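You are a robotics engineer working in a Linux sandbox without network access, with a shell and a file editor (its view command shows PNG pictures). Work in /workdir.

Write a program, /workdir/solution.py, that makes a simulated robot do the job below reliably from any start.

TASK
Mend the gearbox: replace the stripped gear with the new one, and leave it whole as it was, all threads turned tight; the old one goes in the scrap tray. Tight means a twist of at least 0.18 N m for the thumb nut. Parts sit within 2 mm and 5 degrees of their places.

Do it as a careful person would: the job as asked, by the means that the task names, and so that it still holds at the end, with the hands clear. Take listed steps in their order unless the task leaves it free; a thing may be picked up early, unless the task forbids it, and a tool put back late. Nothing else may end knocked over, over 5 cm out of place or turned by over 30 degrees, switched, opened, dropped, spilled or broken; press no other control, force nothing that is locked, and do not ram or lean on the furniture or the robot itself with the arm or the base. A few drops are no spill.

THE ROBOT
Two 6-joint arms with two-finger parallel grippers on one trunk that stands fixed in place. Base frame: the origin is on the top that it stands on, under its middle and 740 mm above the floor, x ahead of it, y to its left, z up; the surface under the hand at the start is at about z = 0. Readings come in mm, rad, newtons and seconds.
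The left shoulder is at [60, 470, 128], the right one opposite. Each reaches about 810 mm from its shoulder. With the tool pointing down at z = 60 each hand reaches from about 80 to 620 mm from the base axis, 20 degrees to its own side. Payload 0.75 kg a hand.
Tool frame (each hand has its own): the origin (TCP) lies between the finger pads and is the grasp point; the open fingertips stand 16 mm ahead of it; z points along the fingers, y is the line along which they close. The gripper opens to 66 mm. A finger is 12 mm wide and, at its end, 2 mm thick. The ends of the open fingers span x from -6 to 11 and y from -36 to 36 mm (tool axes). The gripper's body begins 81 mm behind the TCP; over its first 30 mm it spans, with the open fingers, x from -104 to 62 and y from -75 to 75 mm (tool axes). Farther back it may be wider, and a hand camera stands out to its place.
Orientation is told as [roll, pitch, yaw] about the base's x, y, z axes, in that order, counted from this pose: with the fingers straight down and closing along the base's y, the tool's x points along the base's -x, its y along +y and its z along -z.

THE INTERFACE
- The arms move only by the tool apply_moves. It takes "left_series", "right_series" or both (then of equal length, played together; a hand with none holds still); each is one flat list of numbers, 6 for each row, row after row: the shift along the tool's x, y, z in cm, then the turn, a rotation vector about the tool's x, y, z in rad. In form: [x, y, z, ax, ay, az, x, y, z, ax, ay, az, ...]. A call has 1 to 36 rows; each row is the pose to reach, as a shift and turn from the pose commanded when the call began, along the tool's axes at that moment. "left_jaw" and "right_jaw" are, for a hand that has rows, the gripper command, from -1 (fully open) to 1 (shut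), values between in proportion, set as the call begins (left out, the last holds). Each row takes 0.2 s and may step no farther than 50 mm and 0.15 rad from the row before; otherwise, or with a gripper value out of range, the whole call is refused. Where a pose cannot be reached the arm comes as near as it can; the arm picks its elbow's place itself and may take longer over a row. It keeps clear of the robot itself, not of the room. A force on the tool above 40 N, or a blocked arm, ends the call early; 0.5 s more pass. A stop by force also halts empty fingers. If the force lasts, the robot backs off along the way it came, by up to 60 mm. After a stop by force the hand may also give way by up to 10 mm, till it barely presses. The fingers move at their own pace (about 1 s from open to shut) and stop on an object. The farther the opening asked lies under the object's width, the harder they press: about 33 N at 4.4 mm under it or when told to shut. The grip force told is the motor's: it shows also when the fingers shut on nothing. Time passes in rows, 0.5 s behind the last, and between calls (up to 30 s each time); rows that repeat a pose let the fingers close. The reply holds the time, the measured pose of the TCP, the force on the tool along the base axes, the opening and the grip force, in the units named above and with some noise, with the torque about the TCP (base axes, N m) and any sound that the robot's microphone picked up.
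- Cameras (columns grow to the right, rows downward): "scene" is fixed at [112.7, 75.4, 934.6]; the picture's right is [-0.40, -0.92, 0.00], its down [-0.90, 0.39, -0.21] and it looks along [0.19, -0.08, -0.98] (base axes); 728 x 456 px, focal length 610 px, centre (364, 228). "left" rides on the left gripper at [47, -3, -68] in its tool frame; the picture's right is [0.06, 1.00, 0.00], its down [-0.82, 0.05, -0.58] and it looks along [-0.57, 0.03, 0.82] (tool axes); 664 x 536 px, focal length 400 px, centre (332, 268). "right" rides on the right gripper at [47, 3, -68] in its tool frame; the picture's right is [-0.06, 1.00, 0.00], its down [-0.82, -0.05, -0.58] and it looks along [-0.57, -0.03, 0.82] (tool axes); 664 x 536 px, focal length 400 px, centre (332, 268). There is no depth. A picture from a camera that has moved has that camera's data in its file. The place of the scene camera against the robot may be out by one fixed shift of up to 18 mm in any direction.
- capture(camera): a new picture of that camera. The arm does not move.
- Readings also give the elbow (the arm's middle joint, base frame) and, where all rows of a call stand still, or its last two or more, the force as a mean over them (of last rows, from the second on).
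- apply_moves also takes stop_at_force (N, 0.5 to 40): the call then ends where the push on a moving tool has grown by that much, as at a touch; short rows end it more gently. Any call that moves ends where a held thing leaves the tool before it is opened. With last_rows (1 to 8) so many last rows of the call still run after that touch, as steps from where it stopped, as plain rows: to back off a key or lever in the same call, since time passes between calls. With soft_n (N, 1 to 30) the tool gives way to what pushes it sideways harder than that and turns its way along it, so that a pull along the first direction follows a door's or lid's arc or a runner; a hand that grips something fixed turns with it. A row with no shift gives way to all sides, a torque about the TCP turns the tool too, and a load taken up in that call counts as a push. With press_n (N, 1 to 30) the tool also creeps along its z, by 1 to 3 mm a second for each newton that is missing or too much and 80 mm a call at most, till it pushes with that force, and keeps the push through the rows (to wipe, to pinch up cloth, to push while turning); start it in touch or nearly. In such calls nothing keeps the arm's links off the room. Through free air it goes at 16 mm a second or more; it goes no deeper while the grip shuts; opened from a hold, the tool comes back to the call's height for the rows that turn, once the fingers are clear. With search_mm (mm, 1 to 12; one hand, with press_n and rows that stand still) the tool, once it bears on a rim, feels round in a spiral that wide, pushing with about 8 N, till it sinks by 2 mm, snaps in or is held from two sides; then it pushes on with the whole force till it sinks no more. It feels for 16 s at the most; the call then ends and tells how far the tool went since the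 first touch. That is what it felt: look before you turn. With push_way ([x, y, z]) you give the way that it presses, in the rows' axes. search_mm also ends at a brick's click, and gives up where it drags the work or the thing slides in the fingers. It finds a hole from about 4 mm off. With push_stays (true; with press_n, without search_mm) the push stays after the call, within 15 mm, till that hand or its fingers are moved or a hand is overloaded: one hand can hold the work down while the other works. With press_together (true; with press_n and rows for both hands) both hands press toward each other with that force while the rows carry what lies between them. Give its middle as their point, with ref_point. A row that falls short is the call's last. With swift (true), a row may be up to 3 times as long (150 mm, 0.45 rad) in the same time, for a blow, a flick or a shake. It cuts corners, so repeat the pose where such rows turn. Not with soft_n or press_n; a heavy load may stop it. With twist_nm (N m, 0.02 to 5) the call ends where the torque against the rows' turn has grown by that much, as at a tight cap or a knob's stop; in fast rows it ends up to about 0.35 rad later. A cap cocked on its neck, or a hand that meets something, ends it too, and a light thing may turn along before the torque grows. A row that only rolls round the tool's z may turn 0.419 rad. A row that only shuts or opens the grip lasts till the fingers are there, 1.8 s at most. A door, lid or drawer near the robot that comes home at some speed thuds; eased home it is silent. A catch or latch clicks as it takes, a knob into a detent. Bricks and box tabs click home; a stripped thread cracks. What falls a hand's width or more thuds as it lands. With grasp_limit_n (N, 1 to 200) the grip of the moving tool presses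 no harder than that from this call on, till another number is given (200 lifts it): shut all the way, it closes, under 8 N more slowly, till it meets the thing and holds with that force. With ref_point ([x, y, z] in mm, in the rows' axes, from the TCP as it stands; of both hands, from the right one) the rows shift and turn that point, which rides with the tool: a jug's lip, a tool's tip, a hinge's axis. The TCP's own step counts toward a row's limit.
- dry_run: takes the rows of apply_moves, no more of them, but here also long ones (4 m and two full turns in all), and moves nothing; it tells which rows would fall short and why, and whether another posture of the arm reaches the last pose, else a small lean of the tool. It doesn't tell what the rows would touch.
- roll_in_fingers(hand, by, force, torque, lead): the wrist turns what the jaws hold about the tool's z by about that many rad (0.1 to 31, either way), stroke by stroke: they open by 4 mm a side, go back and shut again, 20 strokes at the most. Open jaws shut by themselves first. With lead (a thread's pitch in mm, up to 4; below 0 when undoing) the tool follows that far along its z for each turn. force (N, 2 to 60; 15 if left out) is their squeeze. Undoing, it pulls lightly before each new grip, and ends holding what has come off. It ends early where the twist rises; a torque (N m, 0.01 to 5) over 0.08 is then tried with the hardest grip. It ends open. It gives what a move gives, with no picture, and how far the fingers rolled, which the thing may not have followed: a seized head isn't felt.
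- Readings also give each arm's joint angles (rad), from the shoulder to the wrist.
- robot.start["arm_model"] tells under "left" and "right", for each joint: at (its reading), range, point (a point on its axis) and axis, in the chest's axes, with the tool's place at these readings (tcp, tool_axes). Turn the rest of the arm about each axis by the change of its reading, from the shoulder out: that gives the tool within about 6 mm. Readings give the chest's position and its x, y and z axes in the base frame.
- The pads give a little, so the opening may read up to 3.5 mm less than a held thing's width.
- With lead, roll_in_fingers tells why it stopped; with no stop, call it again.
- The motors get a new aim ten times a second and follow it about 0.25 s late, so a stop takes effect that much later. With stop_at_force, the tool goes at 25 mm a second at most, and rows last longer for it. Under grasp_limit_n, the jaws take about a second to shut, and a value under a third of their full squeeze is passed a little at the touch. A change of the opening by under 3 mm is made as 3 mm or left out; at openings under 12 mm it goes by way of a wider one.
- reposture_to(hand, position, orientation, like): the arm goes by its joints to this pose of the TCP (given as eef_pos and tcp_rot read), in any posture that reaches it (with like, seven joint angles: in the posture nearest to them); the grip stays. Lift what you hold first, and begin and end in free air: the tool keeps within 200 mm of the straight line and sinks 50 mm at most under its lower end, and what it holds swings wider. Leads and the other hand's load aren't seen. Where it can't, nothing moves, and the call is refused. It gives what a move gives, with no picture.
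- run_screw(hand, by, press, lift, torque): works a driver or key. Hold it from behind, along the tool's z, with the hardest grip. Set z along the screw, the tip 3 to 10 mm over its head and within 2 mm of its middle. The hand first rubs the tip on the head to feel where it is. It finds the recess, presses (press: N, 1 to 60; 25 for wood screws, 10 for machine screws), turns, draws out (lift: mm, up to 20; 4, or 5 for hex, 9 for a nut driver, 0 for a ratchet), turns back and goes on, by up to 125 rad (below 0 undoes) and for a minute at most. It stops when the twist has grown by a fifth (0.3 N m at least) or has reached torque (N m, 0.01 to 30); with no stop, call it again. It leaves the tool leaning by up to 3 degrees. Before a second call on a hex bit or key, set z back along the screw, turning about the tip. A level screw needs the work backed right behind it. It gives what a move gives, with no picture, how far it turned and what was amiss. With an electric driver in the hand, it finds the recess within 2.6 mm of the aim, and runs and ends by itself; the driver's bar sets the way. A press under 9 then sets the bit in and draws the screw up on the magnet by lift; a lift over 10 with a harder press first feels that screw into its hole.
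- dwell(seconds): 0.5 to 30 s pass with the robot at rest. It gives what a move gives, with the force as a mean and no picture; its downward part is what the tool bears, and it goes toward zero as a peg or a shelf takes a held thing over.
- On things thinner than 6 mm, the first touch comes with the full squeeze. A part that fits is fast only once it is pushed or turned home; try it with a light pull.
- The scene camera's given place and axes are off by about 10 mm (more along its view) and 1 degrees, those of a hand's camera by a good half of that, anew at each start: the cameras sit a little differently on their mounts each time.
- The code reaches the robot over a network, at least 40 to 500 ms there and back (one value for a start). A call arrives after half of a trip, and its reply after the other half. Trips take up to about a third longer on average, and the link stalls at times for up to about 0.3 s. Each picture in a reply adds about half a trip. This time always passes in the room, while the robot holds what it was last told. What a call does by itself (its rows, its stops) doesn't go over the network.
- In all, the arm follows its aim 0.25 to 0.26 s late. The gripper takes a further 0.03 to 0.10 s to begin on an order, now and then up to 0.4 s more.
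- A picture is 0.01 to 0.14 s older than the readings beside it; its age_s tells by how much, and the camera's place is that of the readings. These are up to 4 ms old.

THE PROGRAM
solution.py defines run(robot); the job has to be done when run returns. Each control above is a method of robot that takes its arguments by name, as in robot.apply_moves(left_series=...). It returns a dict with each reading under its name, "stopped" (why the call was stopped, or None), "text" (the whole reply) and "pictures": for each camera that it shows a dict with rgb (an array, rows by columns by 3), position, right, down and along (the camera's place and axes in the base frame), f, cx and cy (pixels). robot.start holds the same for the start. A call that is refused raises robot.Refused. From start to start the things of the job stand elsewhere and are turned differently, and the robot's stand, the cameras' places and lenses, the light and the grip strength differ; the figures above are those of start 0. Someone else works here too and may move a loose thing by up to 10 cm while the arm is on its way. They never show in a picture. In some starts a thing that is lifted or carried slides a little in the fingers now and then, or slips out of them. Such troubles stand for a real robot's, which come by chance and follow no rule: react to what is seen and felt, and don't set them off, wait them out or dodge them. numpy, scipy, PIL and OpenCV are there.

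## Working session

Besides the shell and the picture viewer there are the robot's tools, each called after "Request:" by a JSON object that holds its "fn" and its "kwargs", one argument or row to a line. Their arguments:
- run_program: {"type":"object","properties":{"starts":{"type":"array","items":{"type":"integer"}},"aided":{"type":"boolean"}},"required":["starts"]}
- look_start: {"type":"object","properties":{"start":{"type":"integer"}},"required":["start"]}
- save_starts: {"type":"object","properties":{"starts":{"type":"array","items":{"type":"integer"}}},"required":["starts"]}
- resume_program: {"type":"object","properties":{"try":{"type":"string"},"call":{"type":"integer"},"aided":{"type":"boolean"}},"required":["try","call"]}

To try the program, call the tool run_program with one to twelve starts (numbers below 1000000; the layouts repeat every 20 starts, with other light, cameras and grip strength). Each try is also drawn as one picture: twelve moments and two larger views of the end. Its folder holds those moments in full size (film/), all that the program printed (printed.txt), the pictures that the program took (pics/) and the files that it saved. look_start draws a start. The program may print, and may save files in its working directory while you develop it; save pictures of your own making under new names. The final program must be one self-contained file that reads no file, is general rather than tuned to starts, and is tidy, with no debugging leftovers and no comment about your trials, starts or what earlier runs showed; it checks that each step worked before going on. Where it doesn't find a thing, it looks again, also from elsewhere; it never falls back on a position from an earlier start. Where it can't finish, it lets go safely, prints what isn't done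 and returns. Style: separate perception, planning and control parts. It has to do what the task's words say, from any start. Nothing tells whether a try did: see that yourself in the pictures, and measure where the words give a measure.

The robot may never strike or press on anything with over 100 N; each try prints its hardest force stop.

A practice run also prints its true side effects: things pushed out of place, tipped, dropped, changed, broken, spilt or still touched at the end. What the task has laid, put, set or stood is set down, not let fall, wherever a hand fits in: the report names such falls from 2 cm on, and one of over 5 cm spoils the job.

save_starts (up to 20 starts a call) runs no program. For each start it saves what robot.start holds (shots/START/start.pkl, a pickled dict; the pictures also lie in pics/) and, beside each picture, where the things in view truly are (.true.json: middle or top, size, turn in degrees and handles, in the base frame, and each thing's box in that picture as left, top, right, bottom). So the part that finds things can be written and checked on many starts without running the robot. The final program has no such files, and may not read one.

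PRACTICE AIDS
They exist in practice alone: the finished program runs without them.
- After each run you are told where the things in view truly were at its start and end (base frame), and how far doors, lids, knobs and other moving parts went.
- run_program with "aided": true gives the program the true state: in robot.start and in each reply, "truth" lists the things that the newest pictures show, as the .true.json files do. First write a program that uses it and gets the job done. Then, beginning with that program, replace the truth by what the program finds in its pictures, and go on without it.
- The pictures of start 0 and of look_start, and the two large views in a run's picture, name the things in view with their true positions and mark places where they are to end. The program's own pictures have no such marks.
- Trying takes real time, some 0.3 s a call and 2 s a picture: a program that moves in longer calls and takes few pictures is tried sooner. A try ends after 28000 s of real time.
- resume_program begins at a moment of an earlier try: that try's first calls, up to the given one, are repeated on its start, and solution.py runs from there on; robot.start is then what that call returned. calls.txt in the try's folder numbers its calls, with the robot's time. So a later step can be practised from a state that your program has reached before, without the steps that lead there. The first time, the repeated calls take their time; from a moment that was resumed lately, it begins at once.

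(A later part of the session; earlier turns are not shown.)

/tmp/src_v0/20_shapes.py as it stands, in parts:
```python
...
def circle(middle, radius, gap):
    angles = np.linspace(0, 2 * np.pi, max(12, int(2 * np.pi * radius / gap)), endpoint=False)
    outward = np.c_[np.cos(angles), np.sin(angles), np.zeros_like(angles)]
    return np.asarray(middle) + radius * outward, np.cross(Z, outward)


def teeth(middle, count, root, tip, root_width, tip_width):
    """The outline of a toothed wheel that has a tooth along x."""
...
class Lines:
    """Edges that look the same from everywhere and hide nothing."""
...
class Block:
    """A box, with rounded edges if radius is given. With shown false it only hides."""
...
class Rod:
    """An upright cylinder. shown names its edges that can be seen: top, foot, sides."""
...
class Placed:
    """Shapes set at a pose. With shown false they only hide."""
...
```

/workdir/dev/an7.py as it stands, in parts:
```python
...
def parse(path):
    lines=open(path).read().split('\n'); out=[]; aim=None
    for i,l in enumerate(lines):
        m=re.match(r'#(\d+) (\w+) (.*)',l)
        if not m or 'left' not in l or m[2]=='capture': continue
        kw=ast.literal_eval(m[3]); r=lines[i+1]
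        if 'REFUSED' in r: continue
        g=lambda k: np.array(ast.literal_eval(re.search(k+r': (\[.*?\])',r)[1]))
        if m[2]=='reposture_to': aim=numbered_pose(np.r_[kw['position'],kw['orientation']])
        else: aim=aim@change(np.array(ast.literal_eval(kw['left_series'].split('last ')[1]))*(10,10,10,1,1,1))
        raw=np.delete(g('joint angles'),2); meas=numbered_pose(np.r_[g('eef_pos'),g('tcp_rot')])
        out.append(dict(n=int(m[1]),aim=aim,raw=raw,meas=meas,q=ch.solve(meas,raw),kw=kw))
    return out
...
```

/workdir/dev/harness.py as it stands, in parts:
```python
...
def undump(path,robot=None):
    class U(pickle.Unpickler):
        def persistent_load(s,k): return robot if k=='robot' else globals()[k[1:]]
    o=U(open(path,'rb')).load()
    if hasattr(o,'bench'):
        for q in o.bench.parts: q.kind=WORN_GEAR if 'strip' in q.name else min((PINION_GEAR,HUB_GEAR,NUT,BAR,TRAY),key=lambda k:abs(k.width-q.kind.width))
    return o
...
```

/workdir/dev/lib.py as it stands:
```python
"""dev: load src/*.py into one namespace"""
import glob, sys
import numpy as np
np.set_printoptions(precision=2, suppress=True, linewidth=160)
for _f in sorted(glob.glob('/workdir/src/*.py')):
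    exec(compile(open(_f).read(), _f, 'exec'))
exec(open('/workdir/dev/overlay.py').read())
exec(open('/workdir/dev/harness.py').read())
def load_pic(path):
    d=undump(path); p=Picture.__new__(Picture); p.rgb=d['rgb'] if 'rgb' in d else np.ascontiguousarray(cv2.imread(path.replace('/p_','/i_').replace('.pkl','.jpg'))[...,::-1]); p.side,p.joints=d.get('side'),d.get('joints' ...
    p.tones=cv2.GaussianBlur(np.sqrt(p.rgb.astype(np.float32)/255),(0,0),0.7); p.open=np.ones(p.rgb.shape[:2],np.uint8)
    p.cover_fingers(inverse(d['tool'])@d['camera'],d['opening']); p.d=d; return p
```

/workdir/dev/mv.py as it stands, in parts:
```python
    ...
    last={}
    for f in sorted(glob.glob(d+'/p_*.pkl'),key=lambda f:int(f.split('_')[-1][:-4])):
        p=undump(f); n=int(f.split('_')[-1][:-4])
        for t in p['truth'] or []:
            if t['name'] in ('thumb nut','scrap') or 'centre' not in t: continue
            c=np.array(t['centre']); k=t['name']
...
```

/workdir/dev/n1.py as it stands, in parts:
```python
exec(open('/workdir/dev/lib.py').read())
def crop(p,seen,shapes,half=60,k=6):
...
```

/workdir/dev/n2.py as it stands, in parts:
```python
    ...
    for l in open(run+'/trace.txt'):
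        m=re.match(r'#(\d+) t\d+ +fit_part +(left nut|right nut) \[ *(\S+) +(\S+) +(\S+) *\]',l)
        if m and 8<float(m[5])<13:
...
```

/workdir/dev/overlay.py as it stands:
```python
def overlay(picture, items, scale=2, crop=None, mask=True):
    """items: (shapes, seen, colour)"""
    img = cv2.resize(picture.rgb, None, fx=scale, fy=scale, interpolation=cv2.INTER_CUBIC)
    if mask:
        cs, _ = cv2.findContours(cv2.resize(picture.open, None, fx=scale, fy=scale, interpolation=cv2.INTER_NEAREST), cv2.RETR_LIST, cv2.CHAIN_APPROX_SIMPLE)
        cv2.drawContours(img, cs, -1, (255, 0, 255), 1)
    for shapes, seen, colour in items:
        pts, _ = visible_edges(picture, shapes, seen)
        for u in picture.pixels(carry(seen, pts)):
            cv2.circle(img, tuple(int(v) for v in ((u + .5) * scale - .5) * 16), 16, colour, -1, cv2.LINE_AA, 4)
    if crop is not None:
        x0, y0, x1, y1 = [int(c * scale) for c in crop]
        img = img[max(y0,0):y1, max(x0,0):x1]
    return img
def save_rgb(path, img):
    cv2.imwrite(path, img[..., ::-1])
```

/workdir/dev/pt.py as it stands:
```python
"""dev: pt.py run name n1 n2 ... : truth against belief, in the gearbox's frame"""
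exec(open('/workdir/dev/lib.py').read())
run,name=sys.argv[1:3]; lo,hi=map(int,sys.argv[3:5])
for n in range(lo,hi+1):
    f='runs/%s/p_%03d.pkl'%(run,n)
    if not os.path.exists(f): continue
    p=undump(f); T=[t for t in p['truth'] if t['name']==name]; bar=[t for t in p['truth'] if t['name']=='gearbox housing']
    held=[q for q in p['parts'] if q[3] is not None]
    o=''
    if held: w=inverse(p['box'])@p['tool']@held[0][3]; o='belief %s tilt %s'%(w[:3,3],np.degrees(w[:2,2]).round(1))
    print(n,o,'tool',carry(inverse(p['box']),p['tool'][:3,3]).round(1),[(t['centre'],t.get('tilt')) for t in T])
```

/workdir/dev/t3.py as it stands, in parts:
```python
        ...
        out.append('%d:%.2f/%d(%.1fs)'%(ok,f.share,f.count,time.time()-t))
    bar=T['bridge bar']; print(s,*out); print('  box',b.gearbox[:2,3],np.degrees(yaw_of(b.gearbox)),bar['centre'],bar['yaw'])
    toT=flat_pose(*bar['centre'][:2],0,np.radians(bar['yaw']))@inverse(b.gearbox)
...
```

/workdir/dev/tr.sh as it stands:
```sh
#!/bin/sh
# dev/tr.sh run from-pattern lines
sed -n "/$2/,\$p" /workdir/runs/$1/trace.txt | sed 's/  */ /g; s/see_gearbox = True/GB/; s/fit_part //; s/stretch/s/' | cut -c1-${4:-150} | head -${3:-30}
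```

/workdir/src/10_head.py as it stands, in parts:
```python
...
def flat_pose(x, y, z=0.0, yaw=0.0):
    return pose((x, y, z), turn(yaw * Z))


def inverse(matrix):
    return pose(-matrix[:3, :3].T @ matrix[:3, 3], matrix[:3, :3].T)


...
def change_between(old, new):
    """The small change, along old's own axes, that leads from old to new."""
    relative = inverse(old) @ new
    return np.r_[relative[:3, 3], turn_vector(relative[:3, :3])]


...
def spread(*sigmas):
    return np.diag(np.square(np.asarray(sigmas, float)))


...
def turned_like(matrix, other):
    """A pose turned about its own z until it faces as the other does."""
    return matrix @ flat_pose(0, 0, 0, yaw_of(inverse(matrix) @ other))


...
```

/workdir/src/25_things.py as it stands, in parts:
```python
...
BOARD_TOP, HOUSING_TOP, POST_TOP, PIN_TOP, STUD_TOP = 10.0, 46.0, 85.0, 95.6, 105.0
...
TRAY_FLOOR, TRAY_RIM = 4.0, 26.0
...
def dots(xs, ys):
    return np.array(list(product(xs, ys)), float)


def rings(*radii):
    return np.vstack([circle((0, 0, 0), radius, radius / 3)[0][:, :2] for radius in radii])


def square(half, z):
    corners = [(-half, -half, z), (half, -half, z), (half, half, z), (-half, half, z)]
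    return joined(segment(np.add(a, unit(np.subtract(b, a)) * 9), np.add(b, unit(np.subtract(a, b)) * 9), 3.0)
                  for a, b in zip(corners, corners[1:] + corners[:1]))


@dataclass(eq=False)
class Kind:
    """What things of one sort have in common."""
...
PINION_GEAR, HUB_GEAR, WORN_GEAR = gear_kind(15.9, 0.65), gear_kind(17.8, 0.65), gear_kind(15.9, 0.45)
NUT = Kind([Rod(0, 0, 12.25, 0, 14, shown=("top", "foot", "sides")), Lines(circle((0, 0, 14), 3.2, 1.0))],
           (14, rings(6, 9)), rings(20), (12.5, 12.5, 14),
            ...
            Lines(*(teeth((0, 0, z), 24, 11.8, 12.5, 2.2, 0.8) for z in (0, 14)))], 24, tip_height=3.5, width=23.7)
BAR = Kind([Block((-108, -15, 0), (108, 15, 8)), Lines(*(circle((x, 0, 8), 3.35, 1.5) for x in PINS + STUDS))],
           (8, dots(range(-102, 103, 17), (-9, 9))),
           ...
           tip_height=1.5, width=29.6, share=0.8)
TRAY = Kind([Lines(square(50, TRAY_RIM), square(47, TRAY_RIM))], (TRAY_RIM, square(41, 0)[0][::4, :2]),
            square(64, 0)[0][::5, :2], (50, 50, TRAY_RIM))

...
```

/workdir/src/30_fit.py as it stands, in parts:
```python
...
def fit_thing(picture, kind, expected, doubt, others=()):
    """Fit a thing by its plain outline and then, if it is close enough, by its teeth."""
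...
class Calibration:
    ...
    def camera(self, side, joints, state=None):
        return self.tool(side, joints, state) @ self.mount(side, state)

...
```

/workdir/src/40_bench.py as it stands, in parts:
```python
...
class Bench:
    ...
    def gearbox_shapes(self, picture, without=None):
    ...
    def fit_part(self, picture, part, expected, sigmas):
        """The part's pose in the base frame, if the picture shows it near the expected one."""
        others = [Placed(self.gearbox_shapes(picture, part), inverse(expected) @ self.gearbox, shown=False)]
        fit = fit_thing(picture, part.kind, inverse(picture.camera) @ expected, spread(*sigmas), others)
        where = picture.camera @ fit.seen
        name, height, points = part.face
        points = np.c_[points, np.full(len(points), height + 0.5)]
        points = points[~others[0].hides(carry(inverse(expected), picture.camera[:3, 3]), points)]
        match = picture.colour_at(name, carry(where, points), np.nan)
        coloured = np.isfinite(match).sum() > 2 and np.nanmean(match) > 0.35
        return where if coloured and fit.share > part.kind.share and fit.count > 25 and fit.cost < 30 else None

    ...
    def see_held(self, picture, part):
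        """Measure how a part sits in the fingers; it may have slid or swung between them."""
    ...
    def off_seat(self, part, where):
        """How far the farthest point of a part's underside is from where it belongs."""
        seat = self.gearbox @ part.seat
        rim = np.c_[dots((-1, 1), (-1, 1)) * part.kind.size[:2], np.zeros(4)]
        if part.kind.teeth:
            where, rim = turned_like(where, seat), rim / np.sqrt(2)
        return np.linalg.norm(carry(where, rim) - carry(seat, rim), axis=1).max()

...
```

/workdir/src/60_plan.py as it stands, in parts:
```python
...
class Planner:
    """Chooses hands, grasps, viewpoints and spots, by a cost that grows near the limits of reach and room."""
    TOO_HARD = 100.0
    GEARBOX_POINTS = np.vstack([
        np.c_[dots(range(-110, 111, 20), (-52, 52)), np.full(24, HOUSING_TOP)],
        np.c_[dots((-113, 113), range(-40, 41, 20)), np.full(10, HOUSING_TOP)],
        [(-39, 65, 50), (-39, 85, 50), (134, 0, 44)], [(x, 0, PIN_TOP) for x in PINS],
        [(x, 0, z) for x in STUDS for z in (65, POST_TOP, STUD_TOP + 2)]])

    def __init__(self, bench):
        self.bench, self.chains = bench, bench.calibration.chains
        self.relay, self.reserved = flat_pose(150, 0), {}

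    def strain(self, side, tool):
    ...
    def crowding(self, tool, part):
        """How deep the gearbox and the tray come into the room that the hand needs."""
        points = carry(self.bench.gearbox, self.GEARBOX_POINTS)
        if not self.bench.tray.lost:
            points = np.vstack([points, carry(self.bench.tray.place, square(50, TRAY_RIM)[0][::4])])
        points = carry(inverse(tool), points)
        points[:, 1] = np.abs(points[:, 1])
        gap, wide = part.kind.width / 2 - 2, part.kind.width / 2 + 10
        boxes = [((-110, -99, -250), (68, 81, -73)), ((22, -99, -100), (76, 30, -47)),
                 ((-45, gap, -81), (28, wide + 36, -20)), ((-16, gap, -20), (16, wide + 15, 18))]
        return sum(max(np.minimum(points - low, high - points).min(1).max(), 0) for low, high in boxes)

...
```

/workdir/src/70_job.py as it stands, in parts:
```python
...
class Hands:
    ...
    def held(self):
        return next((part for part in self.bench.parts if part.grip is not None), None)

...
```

```bash
cd /workdir; dev/tr.sh 029_start118 "STEP 6" 36 | tail -26; python3 dev/pt.py 029_start118 "stripped gear" 300 370 | cut -c1-130; python3 dev/pt.py 029_start118 "scrap tray" 300 370 | cut -c80-150 | uniq
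```

```text
#336 t602 find_lying scrap tray 140 = True
#339 t609 stripped gear [ 324.8 -274.6 58.8] = [ 324.7 -274.6 59. ] [0.75 n181 c0 d(0.1 -0.0 0.2|-0.1 0.0)]
#339 t609 scrap tray [ 324.1 -275.3 14.9] = [ 331.8 -282.8 5.3] [0.63 n124 c25 d(8.0 7.1 -9.7|1.9 -3.1)]
#341 t615 !! lay_in_tray something is in the way under the stripped gear
#341 t615 > recover
#342 t620 > lay_aside stripped gear
#342 t620 choose_spot right stripped gear [ 0.5 -0.1 23. ] [ 331.1 -282.4 122. ] None = [142. -12. 0.] [142.3 -11.5 23. ]
#345 t626 stripped gear [142.3 -10.8 22.2] = [142.3 -11. 22.1] [0.66 n181 c0 d(0.1 0.1 -0.1|0.2 -0.7)]
#346 t629 > let_go stripped gear
#350 t633 stripped gear [142.1 -12. -0.4] = [142. -12.1 -0.2] [0.71 n243 c0 d(0.1 -0.0 0.2|0.2 -0.3)]
#350 t633 choose_grasp stripped gear = right [ 0. 0. 24.] None
#350 t633 > pick_up stripped gear right [ 0. 0. 24.]
#354 t642 stripped gear [142. -12.1 -0.2] = [141.8 -12.1 0.1] [0.72 n264 c0 d(0.1 -0.2 0.3|-0.2 0.1)]
#356 t646 stripped gear [141.8 -12.1 0.1] = [142. -12.3 -0.1] [0.68 n230 c0 d(0.1 0.3 -0.2|0.1 -0.1)]
#359 t651 settle 2 0.66 s 476
#363 t656 stripped gear [142.1 -11.4 121.2] = [142.2 -11.1 120.9] [0.71 n182 c0 d(-0.4 -0.0 -0.3|-0.0 0.1)]
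#363 t656 > lay_in_tray stripped gear
#365 t660 scrap tray [ 331.8 -288.8 10. ] = None [0.31 n208 c13 d(-3.7 -2.4 -4.4|0.1 -1.0)]
#365 t660 scrap tray [ 325.8 -270.8 10. ] = [ 324.9 -274.2 14.8] [0.76 n153 c14 d(3.2 -1.5 4.8|2.5 1.3)]
#365 t660 find_lying scrap tray 140 = True
#368 t667 stripped gear [ 323.8 -274.8 57.2] = [ 323.7 -274.9 57.5] [0.75 n182 c0 d(0.1 -0.1 0.3|-0.1 0.1)]
#368 t667 scrap tray [ 324.9 -274.2 14.8] = [ 333. -282.2 5.3] [0.63 n123 c26 d(8.5 7.4 -9.7|3.0 -1.4)]
#370 t673 !! lay_in_tray something is in the way under the stripped gear
#370 t673 > recover
#371 t678 > lay_aside stripped gear
#371 t678 choose_spot right stripped gear [ 0.6 0.1 24.2] [ 333.2 -280. 124.5] None = [142. -12. 0.] [142.2 -11.3 24.2]
302  tool [131.8 138.   77.9] [([312.0, -40.0, 57.0], 0)]
306  tool [ -0.7  -0.6 140.3] [([312.0, -40.0, 57.0], 0)]
308  tool [  0.2   0.1 105.7] [([312.0, -40.0, 57.0], 0)]
314 belief [ -0.28  -0.03 119.86] tilt [-0.1 -0. ] tool [ -0.5   0.1 143.9] [([312.0, -40.0, 57.0], 0)]
317 belief [-124.1  -182.46   31.49] tilt [0.5 0. ] tool [-123.9 -182.4   55.8] [([312.0, -40.0, 57.0], 0)]
322  tool [-124.7 -184.2   66.2] [([312.0, -40.0, 57.0], 0)]
327  tool [-39.5  -0.2 129.2] [([312.0, -40.0, 57.0], 0)]
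329  tool [-39.6   0.1  99.4] [([312.0, -40.0, 57.0], 0)]
334 belief [-38.51  -0.57 120.31] tilt [-0.1  0.1] tool [-38.8  -0.3 143.8] [([311.0, -40.0, 131.0], 0)]
336 belief [140.88 -27.79 155.18] tilt [-0.3 -0.1] tool [140.5 -27.4 178.4] [([256.0, -213.0, 165.0], 0)]
339 belief [191.61  52.04  58.78] tilt [-0.2  0.4] tool [191.2  52.5  82. ] [([327.0, -275.0, 69.0], 1)]
345 belief [ -39.4  -170.41   22.25] tilt [-0.3  0.1] tool [ -40.  -170.2   45.3] [([143.0, -12.0, 32.0], 1)]
350  tool [ -35.9 -170.    66.3] [([143.0, -14.0, 10.0], 0)]
354  tool [ -36.9 -169.8  121.7] [([143.0, -14.0, 10.0], 0)]
356  tool [ -38.9 -171.1   52.5] [([143.0, -14.0, 10.0], 0)]
363 belief [ -38.82 -170.56  121.18] tilt [-0.6  0. ] tool [ -40.  -170.4  145.3] [([143.0, -12.0, 131.0], 0)]
365 belief [133.91 -27.14 151.53] tilt [0.1 0. ] tool [133.5 -26.7 176. ] [([258.0, -206.0, 162.0], 0)]
368 belief [192.01  51.11  57.21] tilt [0.1 0.1] tool [191.6  51.5  81.7] [([326.0, -276.0, 67.0], 0)]

332.0, -291.0, 23.0], 0)]
 [([332.0, -291.0, 23.0], 0)]

332.0, -291.0, 23.0], 0)]
3] [([333.0, -290.0, 23.0], 0)]

3] [([333.0, -290.0, 23.0], 0)]
3.0, -290.0, 23.0], 0)]
```

```bash
cd /workdir; cat > dev/sl.py <<'E'
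"""dev: slides of held parts (truth against tool), and moves of lying things"""
exec(open('/workdir/dev/lib.py').read())
NAME={'left nut':'thumb nut','right nut':'thumb nut','bar':'bridge bar'}
for d in sys.argv[1:]:
    last={}; lastg={}; prevheld=None
    for f in sorted(glob.glob(d+'/p_*.pkl'),key=lambda f:int(f.split('_')[-1][:-4])):
        p=undump(f); n=int(f.split('_')[-1][:-4]); held=[q for q in p['parts'] if q[3] is not None]
        hn=NAME.get(held[0][0],held[0][0]) if held else None
        if held:
            g=held[0][3]
            if held[0][0] in lastg:
                e=change_between(lastg[held[0][0]][1],turned_like(g,lastg[held[0][0]][1]) if 'bar' not in hn else g)
                if np.linalg.norm(e[:3])>1.5 or np.abs(e[3:]).max()>.05: print(d[-3:],lastg[held[0][0]][0],'slide',held[0][0],e[:3].round(1),np.degrees(e[3:]).round(0))
            lastg={held[0][0]:(n,g)}
        else: lastg={}
        for t in p['truth'] or []:
            k=t['name']
            if k in ('thumb nut','scrap') or 'centre' not in t: continue
            c=np.array(t['centre'])
            if k==hn: last.pop(k,None); continue
            if k in last and np.linalg.norm(c-last[k])>4: print(d[-3:],n,'moved',k,last[k],'->',c,t.get('tilt'))
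            last[k]=c
E
python3 dev/sl.py runs/029_start1* runs/028_start100 | head -40
```

```text
101 538 slide left nut [-0.4  1.  -1.2] [-1. -3.  0.]
106 504 slide left nut [-1.3 -0.3 -2.1] [ 0. -0. -0.]
108 503 slide left nut [-0.7  0.1 -1.3] [ 0. -1. -0.]
111 114 slide left nut [-1.  -0.2 -1.8] [ 0. -0. -0.]
115 504 slide left nut [-0.5 -0.7 -1.8] [ 0. -0. -0.]
115 731 slide right nut [ 1.6  0.7 -2.2] [0. 1. 0.]
118 453 slide blue gear [ 0.4  0.5 -3.9] [-0. -0.  0.]
118 543 slide left nut [-0.7  0.5 -1.5] [-0. -1.  0.]
119 522 slide left nut [-1.4 -0.9 -2. ] [-0.  0. -0.]
```

```bash
cd /workdir; cat > dev/y1.py <<'E'
exec(open('/workdir/dev/lib.py').read())
ims=[]
for run,n in (('029_start118',336),('029_start118',339),('028_start100',335),('028_start100',338)):
    p=load_pic('runs/%s/p_%03d.pkl'%(run,n)); t=[t for t in p.d['truth'] if t['name']=='scrap tray'][0]; h=[t for t in p.d['truth'] if t['name']=='gearbox housing']
    w=flat_pose(*t['centre'][:2],10,np.radians(t['yaw']))
    ims.append(overlay(p,[(TRAY.shapes,inverse(p.camera)@w,(0,255,255))],1))
save_rgb('/tmp/m.png',np.vstack([np.hstack(ims[:2]),np.hstack(ims[2:])]))
E
python3 dev/y1.py
```

```text
(no output)
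```

View /tmp/m.png

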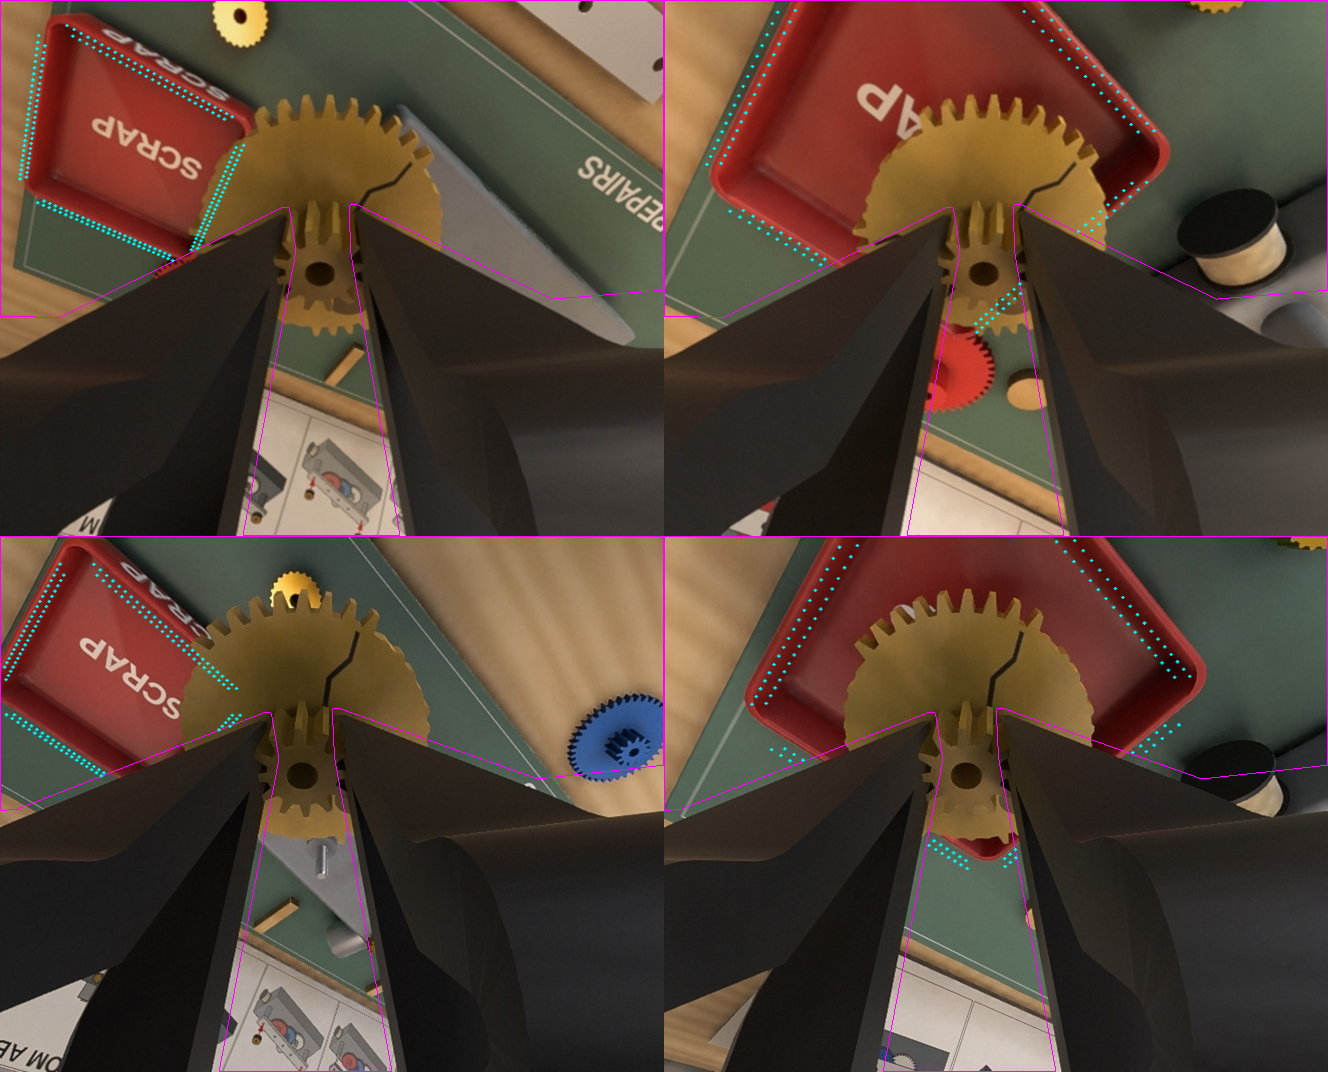

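```bash
cd /workdir; cat > dev/y2.py <<'E'
exec(open('/workdir/dev/lib.py').read())
import re
def bench_at(run,p):
    b=B[run]; b.calibration=p.d['cal']
    for q,(nm,seated,place,grip,lost) in zip(b.parts,p.d['parts']): q.seated,q.place,q.grip,q.lost=seated,place,grip,lost
    return b
B={}; cases=[]
for run in sorted(glob.glob('runs/02[89]_start1*')):
    B[run]=undump(run+'/ck_1.pkl').bench
    ns={int(m[1]) for l in open(run+'/trace.txt') for m in [re.match(r'#(\d+) t\d+ +(fit_part|find_lying) +scrap tray',l)] if m}
    for n in sorted(ns)[1:]:
        cases.append((run,n,load_pic('%s/p_%03d.pkl'%(run,n))))
def true_in_belief(p,name,box_truth):
    t=[t for t in p.d['truth'] if t['name']==name][0]; return flat_pose(*t['centre'][:2],10,np.radians(t['yaw']))
for nm,shapes in (('old',TRAY.shapes),('sil',[Block((-50,-50,0),(50,50,26),1.0)]),('sil+in',[Block((-50,-50,0),(50,50,26),1.0),Lines(square(47,26))])):
    R=[]
    for run,n,p in cases:
        b=bench_at(run,p); w=true_in_belief(p,'scrap tray',None); T=b.tray; T.kind=copy(TRAY); T.kind.shapes=shapes; T.kind.share=0
        others=[Placed(b.gearbox_shapes(p,T),inverse(w)@b.gearbox,shown=False)]
        f=fit_thing(p,T.kind,inverse(p.camera)@w,spread(6,6,3,.02,.02,.05),others); g=p.camera@f.seen; R.append((f.share,f.count,*(g[:3,3]-w[:3,3])))
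    R=np.array(R); print(nm,'share',np.sort(R[:,0])[:8],'z',R[:,4].mean().round(1),R[:,4].std().round(1),'xy',np.sort(np.linalg.norm(R[:,2:4],axis=1))[-6:], 'pairdiff',np.abs(R[0:-1:2,2:4]-R[1::2,2:4]).max(1))
E
python3 dev/y2.py
```

```text
old share [0.74 0.76 0.77 0.78 0.81 0.82 0.82 0.84] z 0.2 1.6 xy [6.38 6.39 7.39 8.08 8.58 9.59] pairdiff [0.69 1.56 1.51 2.77 5.95 3.74 1.53 2.43 3.12 2.01 2.03]
sil share [0.87 0.88 0.88 0.89 0.9  0.9  0.9  0.9 ] z -1.6 1.1 xy [ 5.14  5.36  8.48  8.67  9.51 10.81] pairdiff [0.18 1.4  1.96 0.88 0.08 1.83 1.32 1.03 0.43 0.6  1.18]
sil+in share [0.76 0.78 0.8  0.82 0.82 0.82 0.83 0.83] z -0.9 1.5 xy [ 5.65  7.26  7.33  8.67  9.56 10.79] pairdiff [2.84 2.23 1.73 0.14 3.31 1.14 1.84 1.89 2.02 2.43 1.14]
```

```bash
cd /workdir; python3 - <<'E'
p='src/25_things.py'; s=open(p).read()
a=s.index("NUT = Kind("); b=s.index("BAR = Kind(")
s=s[:a]+'''NUT = Kind([Rod(0, 0, 12.25, 4, 14, shown=("top", "foot", "sides")), Lines(circle((0, 0, 14), 3.2, 1.0))],
           (14, rings(6, 9)), rings(20), (12.5, 12.5, 14),
           [Rod(0, 0, 12.0, 4, 14, shown=()), Lines(circle((0, 0, 14), 3.2, 0.7)),
            Lines(*(teeth((0, 0, z), 24, 11.8, 12.5, 2.2, 0.8) for z in (4, 14)))], 24, 3.5, 23.7, 0.7)
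'''+s[b:]
s=s.replace("""TRAY = Kind([Lines(square(50, TRAY_RIM), square(47, TRAY_RIM))], (TRAY_RIM, square(41, 0)[0][::4, :2]),
            square(64, 0)[0][::5, :2], (50, 50, TRAY_RIM))""","""TRAY = Kind([Block((-50, -50, 0), (50, 50, TRAY_RIM), radius=1.0)], (TRAY_RIM, square(41, 4)), square(64, 6),
            (50, 50, TRAY_RIM), share=0.75)""")
a=s.index("def square("); b=s.index("@dataclass(eq=False)\nclass Kind")
s=s[:a]+'''def square(half, count):
    points = dots(*[np.linspace(-half, half, count + 1)] * 2)
    return points[np.abs(points).max(1) == half]


def lifted(points, z):
    return np.c_[points, np.full(len(points), z)]


'''+s[b:]
open(p,'w').write(s)
p='src/60_plan.py'; s=open(p).read()
s=s.replace("square(50, TRAY_RIM)[0][::4]","lifted(square(50, 8), TRAY_RIM)")
s=s.replace("""        np.c_[dots(range(-110, 111, 20), (-52, 52)), np.full(24, HOUSING_TOP)],
        np.c_[dots((-113, 113), range(-40, 41, 20)), np.full(10, HOUSING_TOP)],""","""        lifted(dots(range(-110, 111, 20), (-52, 52)), HOUSING_TOP),
        lifted(dots((-113, 113), range(-40, 41, 20)), HOUSING_TOP),""")
s=s.replace("np.c_[dots((-1, 1), (-1, 1)) * part.kind.size[:2], np.zeros(4)]","lifted(square(1, 1) * part.kind.size[:2], 0)")
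open(p,'w').write(s)
p='src/40_bench.py'; s=open(p).read()
s=s.replace("np.c_[dots((-1, 1), (-1, 1)) * part.kind.size[:2], np.zeros(4)]","lifted(square(1, 1) * part.kind.size[:2], 0)")
s=s.replace("np.c_[points, np.full(len(points), height + 0.5)]","lifted(points, height + 0.5)")
open(p,'w').write(s)
E
cat > dev/n4.py <<'E'
exec(open('/workdir/dev/y2.py').read().split("B={}")[0])
B={}; R=[]
for run in sorted(glob.glob('runs/02[89]_start1*')):
    B[run]=undump(run+'/ck_1.pkl').bench; L=open(run+'/trace.txt').read().split('\n')
    for i,l in enumerate(L):
        if '> lay_aside' in l and 'nut' in l:
            n=int(L[i-1].split()[0][1:]); p=load_pic('%s/p_%03d.pkl'%(run,n)); b=bench_at(run,p); q=[q for q in b.parts if q.grip is not None][0]; g0=q.grip; o=[]
            for k in range(6):
                ok=b.see_held(p,q)
                if k in (0,5): e=(q.grip-g0)[:3]; o+=[e[0,3],e[1,3],e[2,3],np.degrees(e[0,2])]
            R.append(o)
R=np.array(R); print(R.round(1)); print(np.median(R,0))
E
python3 dev/n4.py; grep -c "settle" runs/029*/trace.txt | head -0; for r in runs/029*; do awk '/> fit_on/{n=0;w=$4" "$5} /see_gearbox/{n++} /> let_go/{if(w)printf "%s:%d ",w,(n-1)/2; w=""} END{print ""}' $r/trace.txt; done
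```

```text
[[-0.2  0.1 -0.1 -0.4 -0.1  0.1 -0.1 -0.7]
 [ 0.2 -0.1 -0.1 -0.5  0.3 -0.2 -0.2 -0.8]
 [-0.8  0.   0.1 -0.8 -0.7 -0.1  0.1 -1.3]
 [ 0.6  0.1 -0.   0.1  0.7 -0.  -0.1  0. ]
 [-0.5 -0.  -0.4 -0.5 -0.5 -0.  -0.5 -0.6]
 [ 0.3 -0.   0.8 -0.3  0.3 -0.1  0.9 -0.3]
 [ 0.2 -0.1  0.7 -0.4  0.1 -0.2  0.9 -0.4]
 [ 0.1 -0.1  0.4 -0.3  0.1 -0.1  0.4 -0.4]
 [-0.3  0.  -0.  -0.3 -0.2 -0.  -0.1 -0.3]
 [-0.5 -0.1  0.8 -0.7 -0.5 -0.1  0.8 -0.9]
 [-0.1  0.  -0.2  0.1 -0.1 -0.  -0.3  0.1]
 [ 0.3 -0.2  0.6 -0.3  0.3 -0.2  0.7 -0.4]
 [-0.3  0.   1.  -1.3 -0.3  0.1  1.2 -1.6]
 [ 0.9  0.1  0.7 -0.4  1.   0.1  0.8 -0.6]
 [ 0.1 -0.  -1.2 -0.2  0.2 -0.1 -1.3 -0.3]
 [ 0.2 -0.  -0.2 -0.4  0.4 -0.1 -0.4 -0.8]
 [ 0.1  0.  -0.3 -0.2  0.1 -0.  -0.4 -0.3]
 [ 0.5 -0.2  0.9 -0.5  0.5 -0.2  1.  -0.7]
 [-0.2 -0.1 -0.1 -0.3 -0.1  0.  -0.1 -0.3]
 [ 0.4 -0.   1.2 -0.6  0.4 -0.   1.3 -0.7]]
[ 0.11 -0.03  0.04 -0.39  0.11 -0.05  0.03 -0.52]
fit_on new:1 fit_on blue:1 fit_on red:1 fit_on bar:2 fit_on left:1 
fit_on new:1 fit_on blue:1 fit_on red:1 fit_on bar:1 fit_on left:1 
fit_on new:1 fit_on blue:1 fit_on red:1 fit_on bar:1 fit_on left:1 

fit_on new:1 fit_on blue:1 fit_on red:1 fit_on bar:2 fit_on left:10 fit_on right:1 
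fit_on new:1 fit_on blue:1 fit_on red:1 fit_on bar:1 fit_on left:1 
fit_on new:1 fit_on blue:1 fit_on red:1 fit_on bar:1 fit_on left:1 
```

```bash
cd /workdir; dev/tr.sh 029_start115 "#620 " 200 420 | sed '/STEP 12/,$d' | grep -v "GB\|] = \["; grep -n "heard" runs/029_start115/replies.txt | sed 's/:.*heard/ heard/' | tr '\n' ';' | cut -c1-600; sed -n '/^#6[89][0-9] .*twist/,+1p' runs/029_start115/replies.txt | cut -c1-520 | tail -4
```

```text
#620 t1011 > screw_down left nut
#629 t1023 settle 6 1.31 s 560
#631 t1026 regrip left nut -2.90 = 5.90
#632 t1030 roll -2.90 -> 2.89 True twist 0.07
#639 t1040 settle 2 0.62 s 560
#641 t1042 regrip left nut -2.90 = 4.95
#642 t1047 roll -2.90 -> 2.89 True twist 0.06
#651 t1059 settle 4 0.63 s 559
#653 t1062 regrip left nut -2.90 = 3.90
#654 t1066 roll -2.90 -> 2.89 True twist 0.08
#662 t1077 settle 3 0.46 s 559
#664 t1079 regrip left nut -2.90 = 3.10
#665 t1083 roll -2.90 -> 2.88 True twist 0.03
#671 t1091 settle 1 0.66 s 559
#673 t1094 regrip left nut -2.90 = 2.20
#674 t1097 roll -2.90 -> 2.88 True twist 0.05
#679 t1104 settle 0 0.31 s 558
#681 t1107 regrip left nut -2.90 = 1.29
#682 t1112 roll -2.89 -> 2.89 True twist 0.09
#687 t1118 settle 0 0.30 s 558
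#689 t1122 regrip left nut -2.90 = 0.48
#690 t1125 roll -2.89 -> 0.48 False twist -0.39
#707 t1143 settle 6 0.70 s 558
#709 t1145 regrip left nut -2.61 = -0.01
 -2.58/0.34 -2.53/0.40 -2.48/0.44#714 t1149 tighten left nut = 0.34
1363 heard: thud, thud;
#682 apply_moves {'left_series': '15 rows last [0.0, 0.0, 0.15, 0.0, 0.0, -0.48319]', 'twist_nm': 0.12}
   t: 1111.8 | eef_pos: [424.8, 92.1, 114.5] | tcp_rot: [0.068, 0.0, 2.62] | wrist_force: [-0.2, -0.8, 0.0] | ft_torque: [-0.03, 0.21, 0.09] | gripper_width: 23.7 | grasp_force: 32.5 | joint angles: [0.778, 0.62, 0.0, 1.03, 0.066, 1.475, -2.892]
#690 apply_moves {'left_series': '15 rows last [0.0, 0.0, 0.15, 0.0, 0.0, -0.48319]', 'twist_nm': 0.12}
   t: 1124.9 | eef_pos: [425.0, 92.6, 114.0] | tcp_rot: [-0.051, -0.044, -1.248] | wrist_force: [-0.8, 0.6, 0.4] | ft_torque: [0.0, -0.05, -0.39] | gripper_width: 23.7 | grasp_force: 31.9 | joint angles: [0.777, 0.62, 0.0, 1.031, 0.065, 1.473, -0.478] | stopped in row 10 (left hand): the torque grew by the amount asked; the commanded pose is now the measured one
```

```bash
cd /workdir; cat > dev/rp.py <<'E'
"""dev: rp.py run lo hi : compact replies"""
import sys,re
run,lo,hi=sys.argv[1],int(sys.argv[2]),int(sys.argv[3]); L=open('/workdir/runs/%s/replies.txt'%run).read().split('\n')
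for i,l in enumerate(L):
    m=re.match(r'#(\d+) (\w+) (.*)',l)
    if m and lo<=int(m[1])<=hi:
        if m[2]=='capture': continue
        r=L[i+1]; g=lambda k:(re.search(k+r': (\[.*?\]|\S+)',r) or [0,''])[1].replace(' ','')
        c=re.search(r'(\d+) rows last \[(.*?)\]',m[3]); c='%sr %s'%(c[1],','.join('%.2g'%float(x) for x in c[2].split(','))) if c else m[2][:5]
        j=re.search(r"jaw': (\S{1,5})",m[3]); x=' '.join(s for s in r.split(' | ') if s.startswith(('stopped','heard')))
        print(m[1],c if len(sys.argv)>4 else c.split()[0],'j'+j[1] if j else '',g('eef_pos'),'F',g('wrist_force'),'T',g('ft_torque'),'w',g('gripper_width'),'q6',g('joint angles').split(',')[-1][:-1],x[:70])
E
python3 dev/rp.py 029_start115 688 714 1
```

```text
688 1r 0.027,-0.043,-0.0027,0.0028,0.00063,0.0063  [425.8,91.6,114.6] F [1.8,-2.8,0.7] T [0.01,0.04,0.02] w 34.5 q6 2.896 
689 4r 0,0,0,0,0,0 j1.0} [425.4,91.5,114.6] F [-0.5,0.0,0.7] T [-0.11,-0.05,0.03] w 23.4 q6 2.896 
690 15r 0,0,0.15,0,0,-0.48  [425.0,92.6,114.0] F [-0.8,0.6,0.4] T [0.0,-0.05,-0.39] w 23.7 q6 -0.478 stopped in row 10 (left hand): the torque grew by the amount asked; th
691 3r 0,0,0,0,0,0 j-0.05 [424.8,92.8,114.1] F [-1.9,2.5,-0.5] T [-0.07,0.0,-0.06] w 34.5 q6 -0.459 
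692 repos  [424.9,92.8,114.1] F [1.4,-1.5,-0.8] T [-0.01,0.03,-0.03] w 34.5 q6 -0.459 
693 9r 0,0,0,0,0,2.9  [424.4,93.8,111.7] F [1.8,-1.8,-0.4] T [-0.03,-0.09,-0.09] w 34.5 q6 2.885 
694 1r 0,0,0,0,0,0.05  [424.0,94.3,111.8] F [0.2,-0.5,-1.1] T [-0.05,-0.06,0.07] w 34.5 q6 2.861 
695 1r 0,0,0,0,0,0.05  [424.5,93.8,112.0] F [0.7,-0.3,-1.5] T [-0.03,-0.03,0.02] w 34.5 q6 2.81 
696 1r 0,0,0,0,0,0.05  [424.9,93.4,112.1] F [4.1,-4.8,0.5] T [0.02,-0.02,0.05] w 34.5 q6 2.759 
697 1r 0,0,0,0,0,0.05  [424.8,93.5,112.1] F [1.7,-1.8,-0.3] T [0.01,-0.02,0.1] w 34.5 q6 2.707 
698 1r 0,0,0,0,0,0.05  [424.7,93.6,112.2] F [0.7,-2.3,-0.5] T [-0.02,-0.03,0.04] w 34.5 q6 2.66 
699 1r 0,0,0,0,0,0.05  [424.6,93.7,112.2] F [0.5,-0.8,-0.6] T [-0.04,-0.06,0.04] w 34.5 q6 2.611 
700 1r 0,0,0,0,0,0  [424.7,93.7,112.2] F [1.7,-2.0,-0.7] T [0.03,-0.01,0.03] w 34.5 q6 2.611 
702 3r 0.21,-0.031,-0.16,0.00036,0.0097,-0.012  [424.9,92.1,112.5] F [-1.1,-0.3,-0.9] T [0.02,-0.01,0.08] w 34.5 q6 2.611 
703 3r -0.0096,-0.099,-0.13,0.0052,-0.00025,0.0027  [424.4,92.3,114.7] F [-2.6,3.1,-1.5] T [-0.07,-0.04,0.0] w 34.5 q6 2.611 
704 3r -0.068,0.017,0.17,-0.00028,-0.0019,-0.00083  [425.0,91.8,114.9] F [0.5,-0.4,-0.4] T [0.02,0.02,0.03] w 34.5 q6 2.611 
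705 3r -0.096,-0.0021,0.75,-0.0082,-0.014,-0.0018  [426.7,92.6,114.6] F [-0.6,1.5,0.6] T [-0.08,-0.05,-0.04] w 34.5 q6 2.611 
706 3r 0.033,0.15,-0.68,-0.00012,0.011,0.00039  [425.0,92.7,112.9] F [4.9,-5.6,1.4] T [0.06,-0.01,0.06] w 34.5 q6 2.611 
707 3r 0.19,-0.17,-0.15,0.0076,0.0085,0.0016  [425.4,92.3,113.0] F [-0.1,-0.3,-1.1] T [0.0,0.03,0.0] w 34.5 q6 2.611 
708 1r -0.16,0.072,0.29,-0.003,-0.0066,-0.00056  [425.8,91.7,112.3] F [4.7,-4.2,1.0] T [0.04,0.03,0.06] w 34.5 q6 2.611 
709 4r 0,0,0,0,0,0 j1.0} [425.3,92.1,112.0] F [2.9,-2.4,0.0] T [0.01,0.05,-0.07] w 23.4 q6 2.611 
710 1r 0,0,0,0,0,0.05  [425.4,92.0,112.0] F [3.1,-3.6,0.9] T [0.05,0.01,0.34] w 23.4 q6 2.576 
711 1r 0,0,0,0,0,0.05  [425.5,91.7,112.0] F [2.2,-3.9,0.5] T [0.07,-0.03,0.4] w 23.4 q6 2.529 
712 1r 0,0,0,0,0,0.05  [425.3,91.2,112.3] F [1.3,-1.5,0.4] T [-0.03,-0.05,0.44] w 23.4 q6 2.48 
713 1r 0.1,0.02,0.074,0.00013,0.0064,-0.021  [425.4,91.2,112.2] F [4.8,-5.3,3.6] T [0.14,0.18,0.06] w 23.4 q6 2.478 
714 3r 0,0,0,0,0,0 j-0.20 [425.9,90.6,111.7] F [4.6,-5.4,0.4] T [0.03,0.03,0.03] w 39.6 q6 2.478 
```

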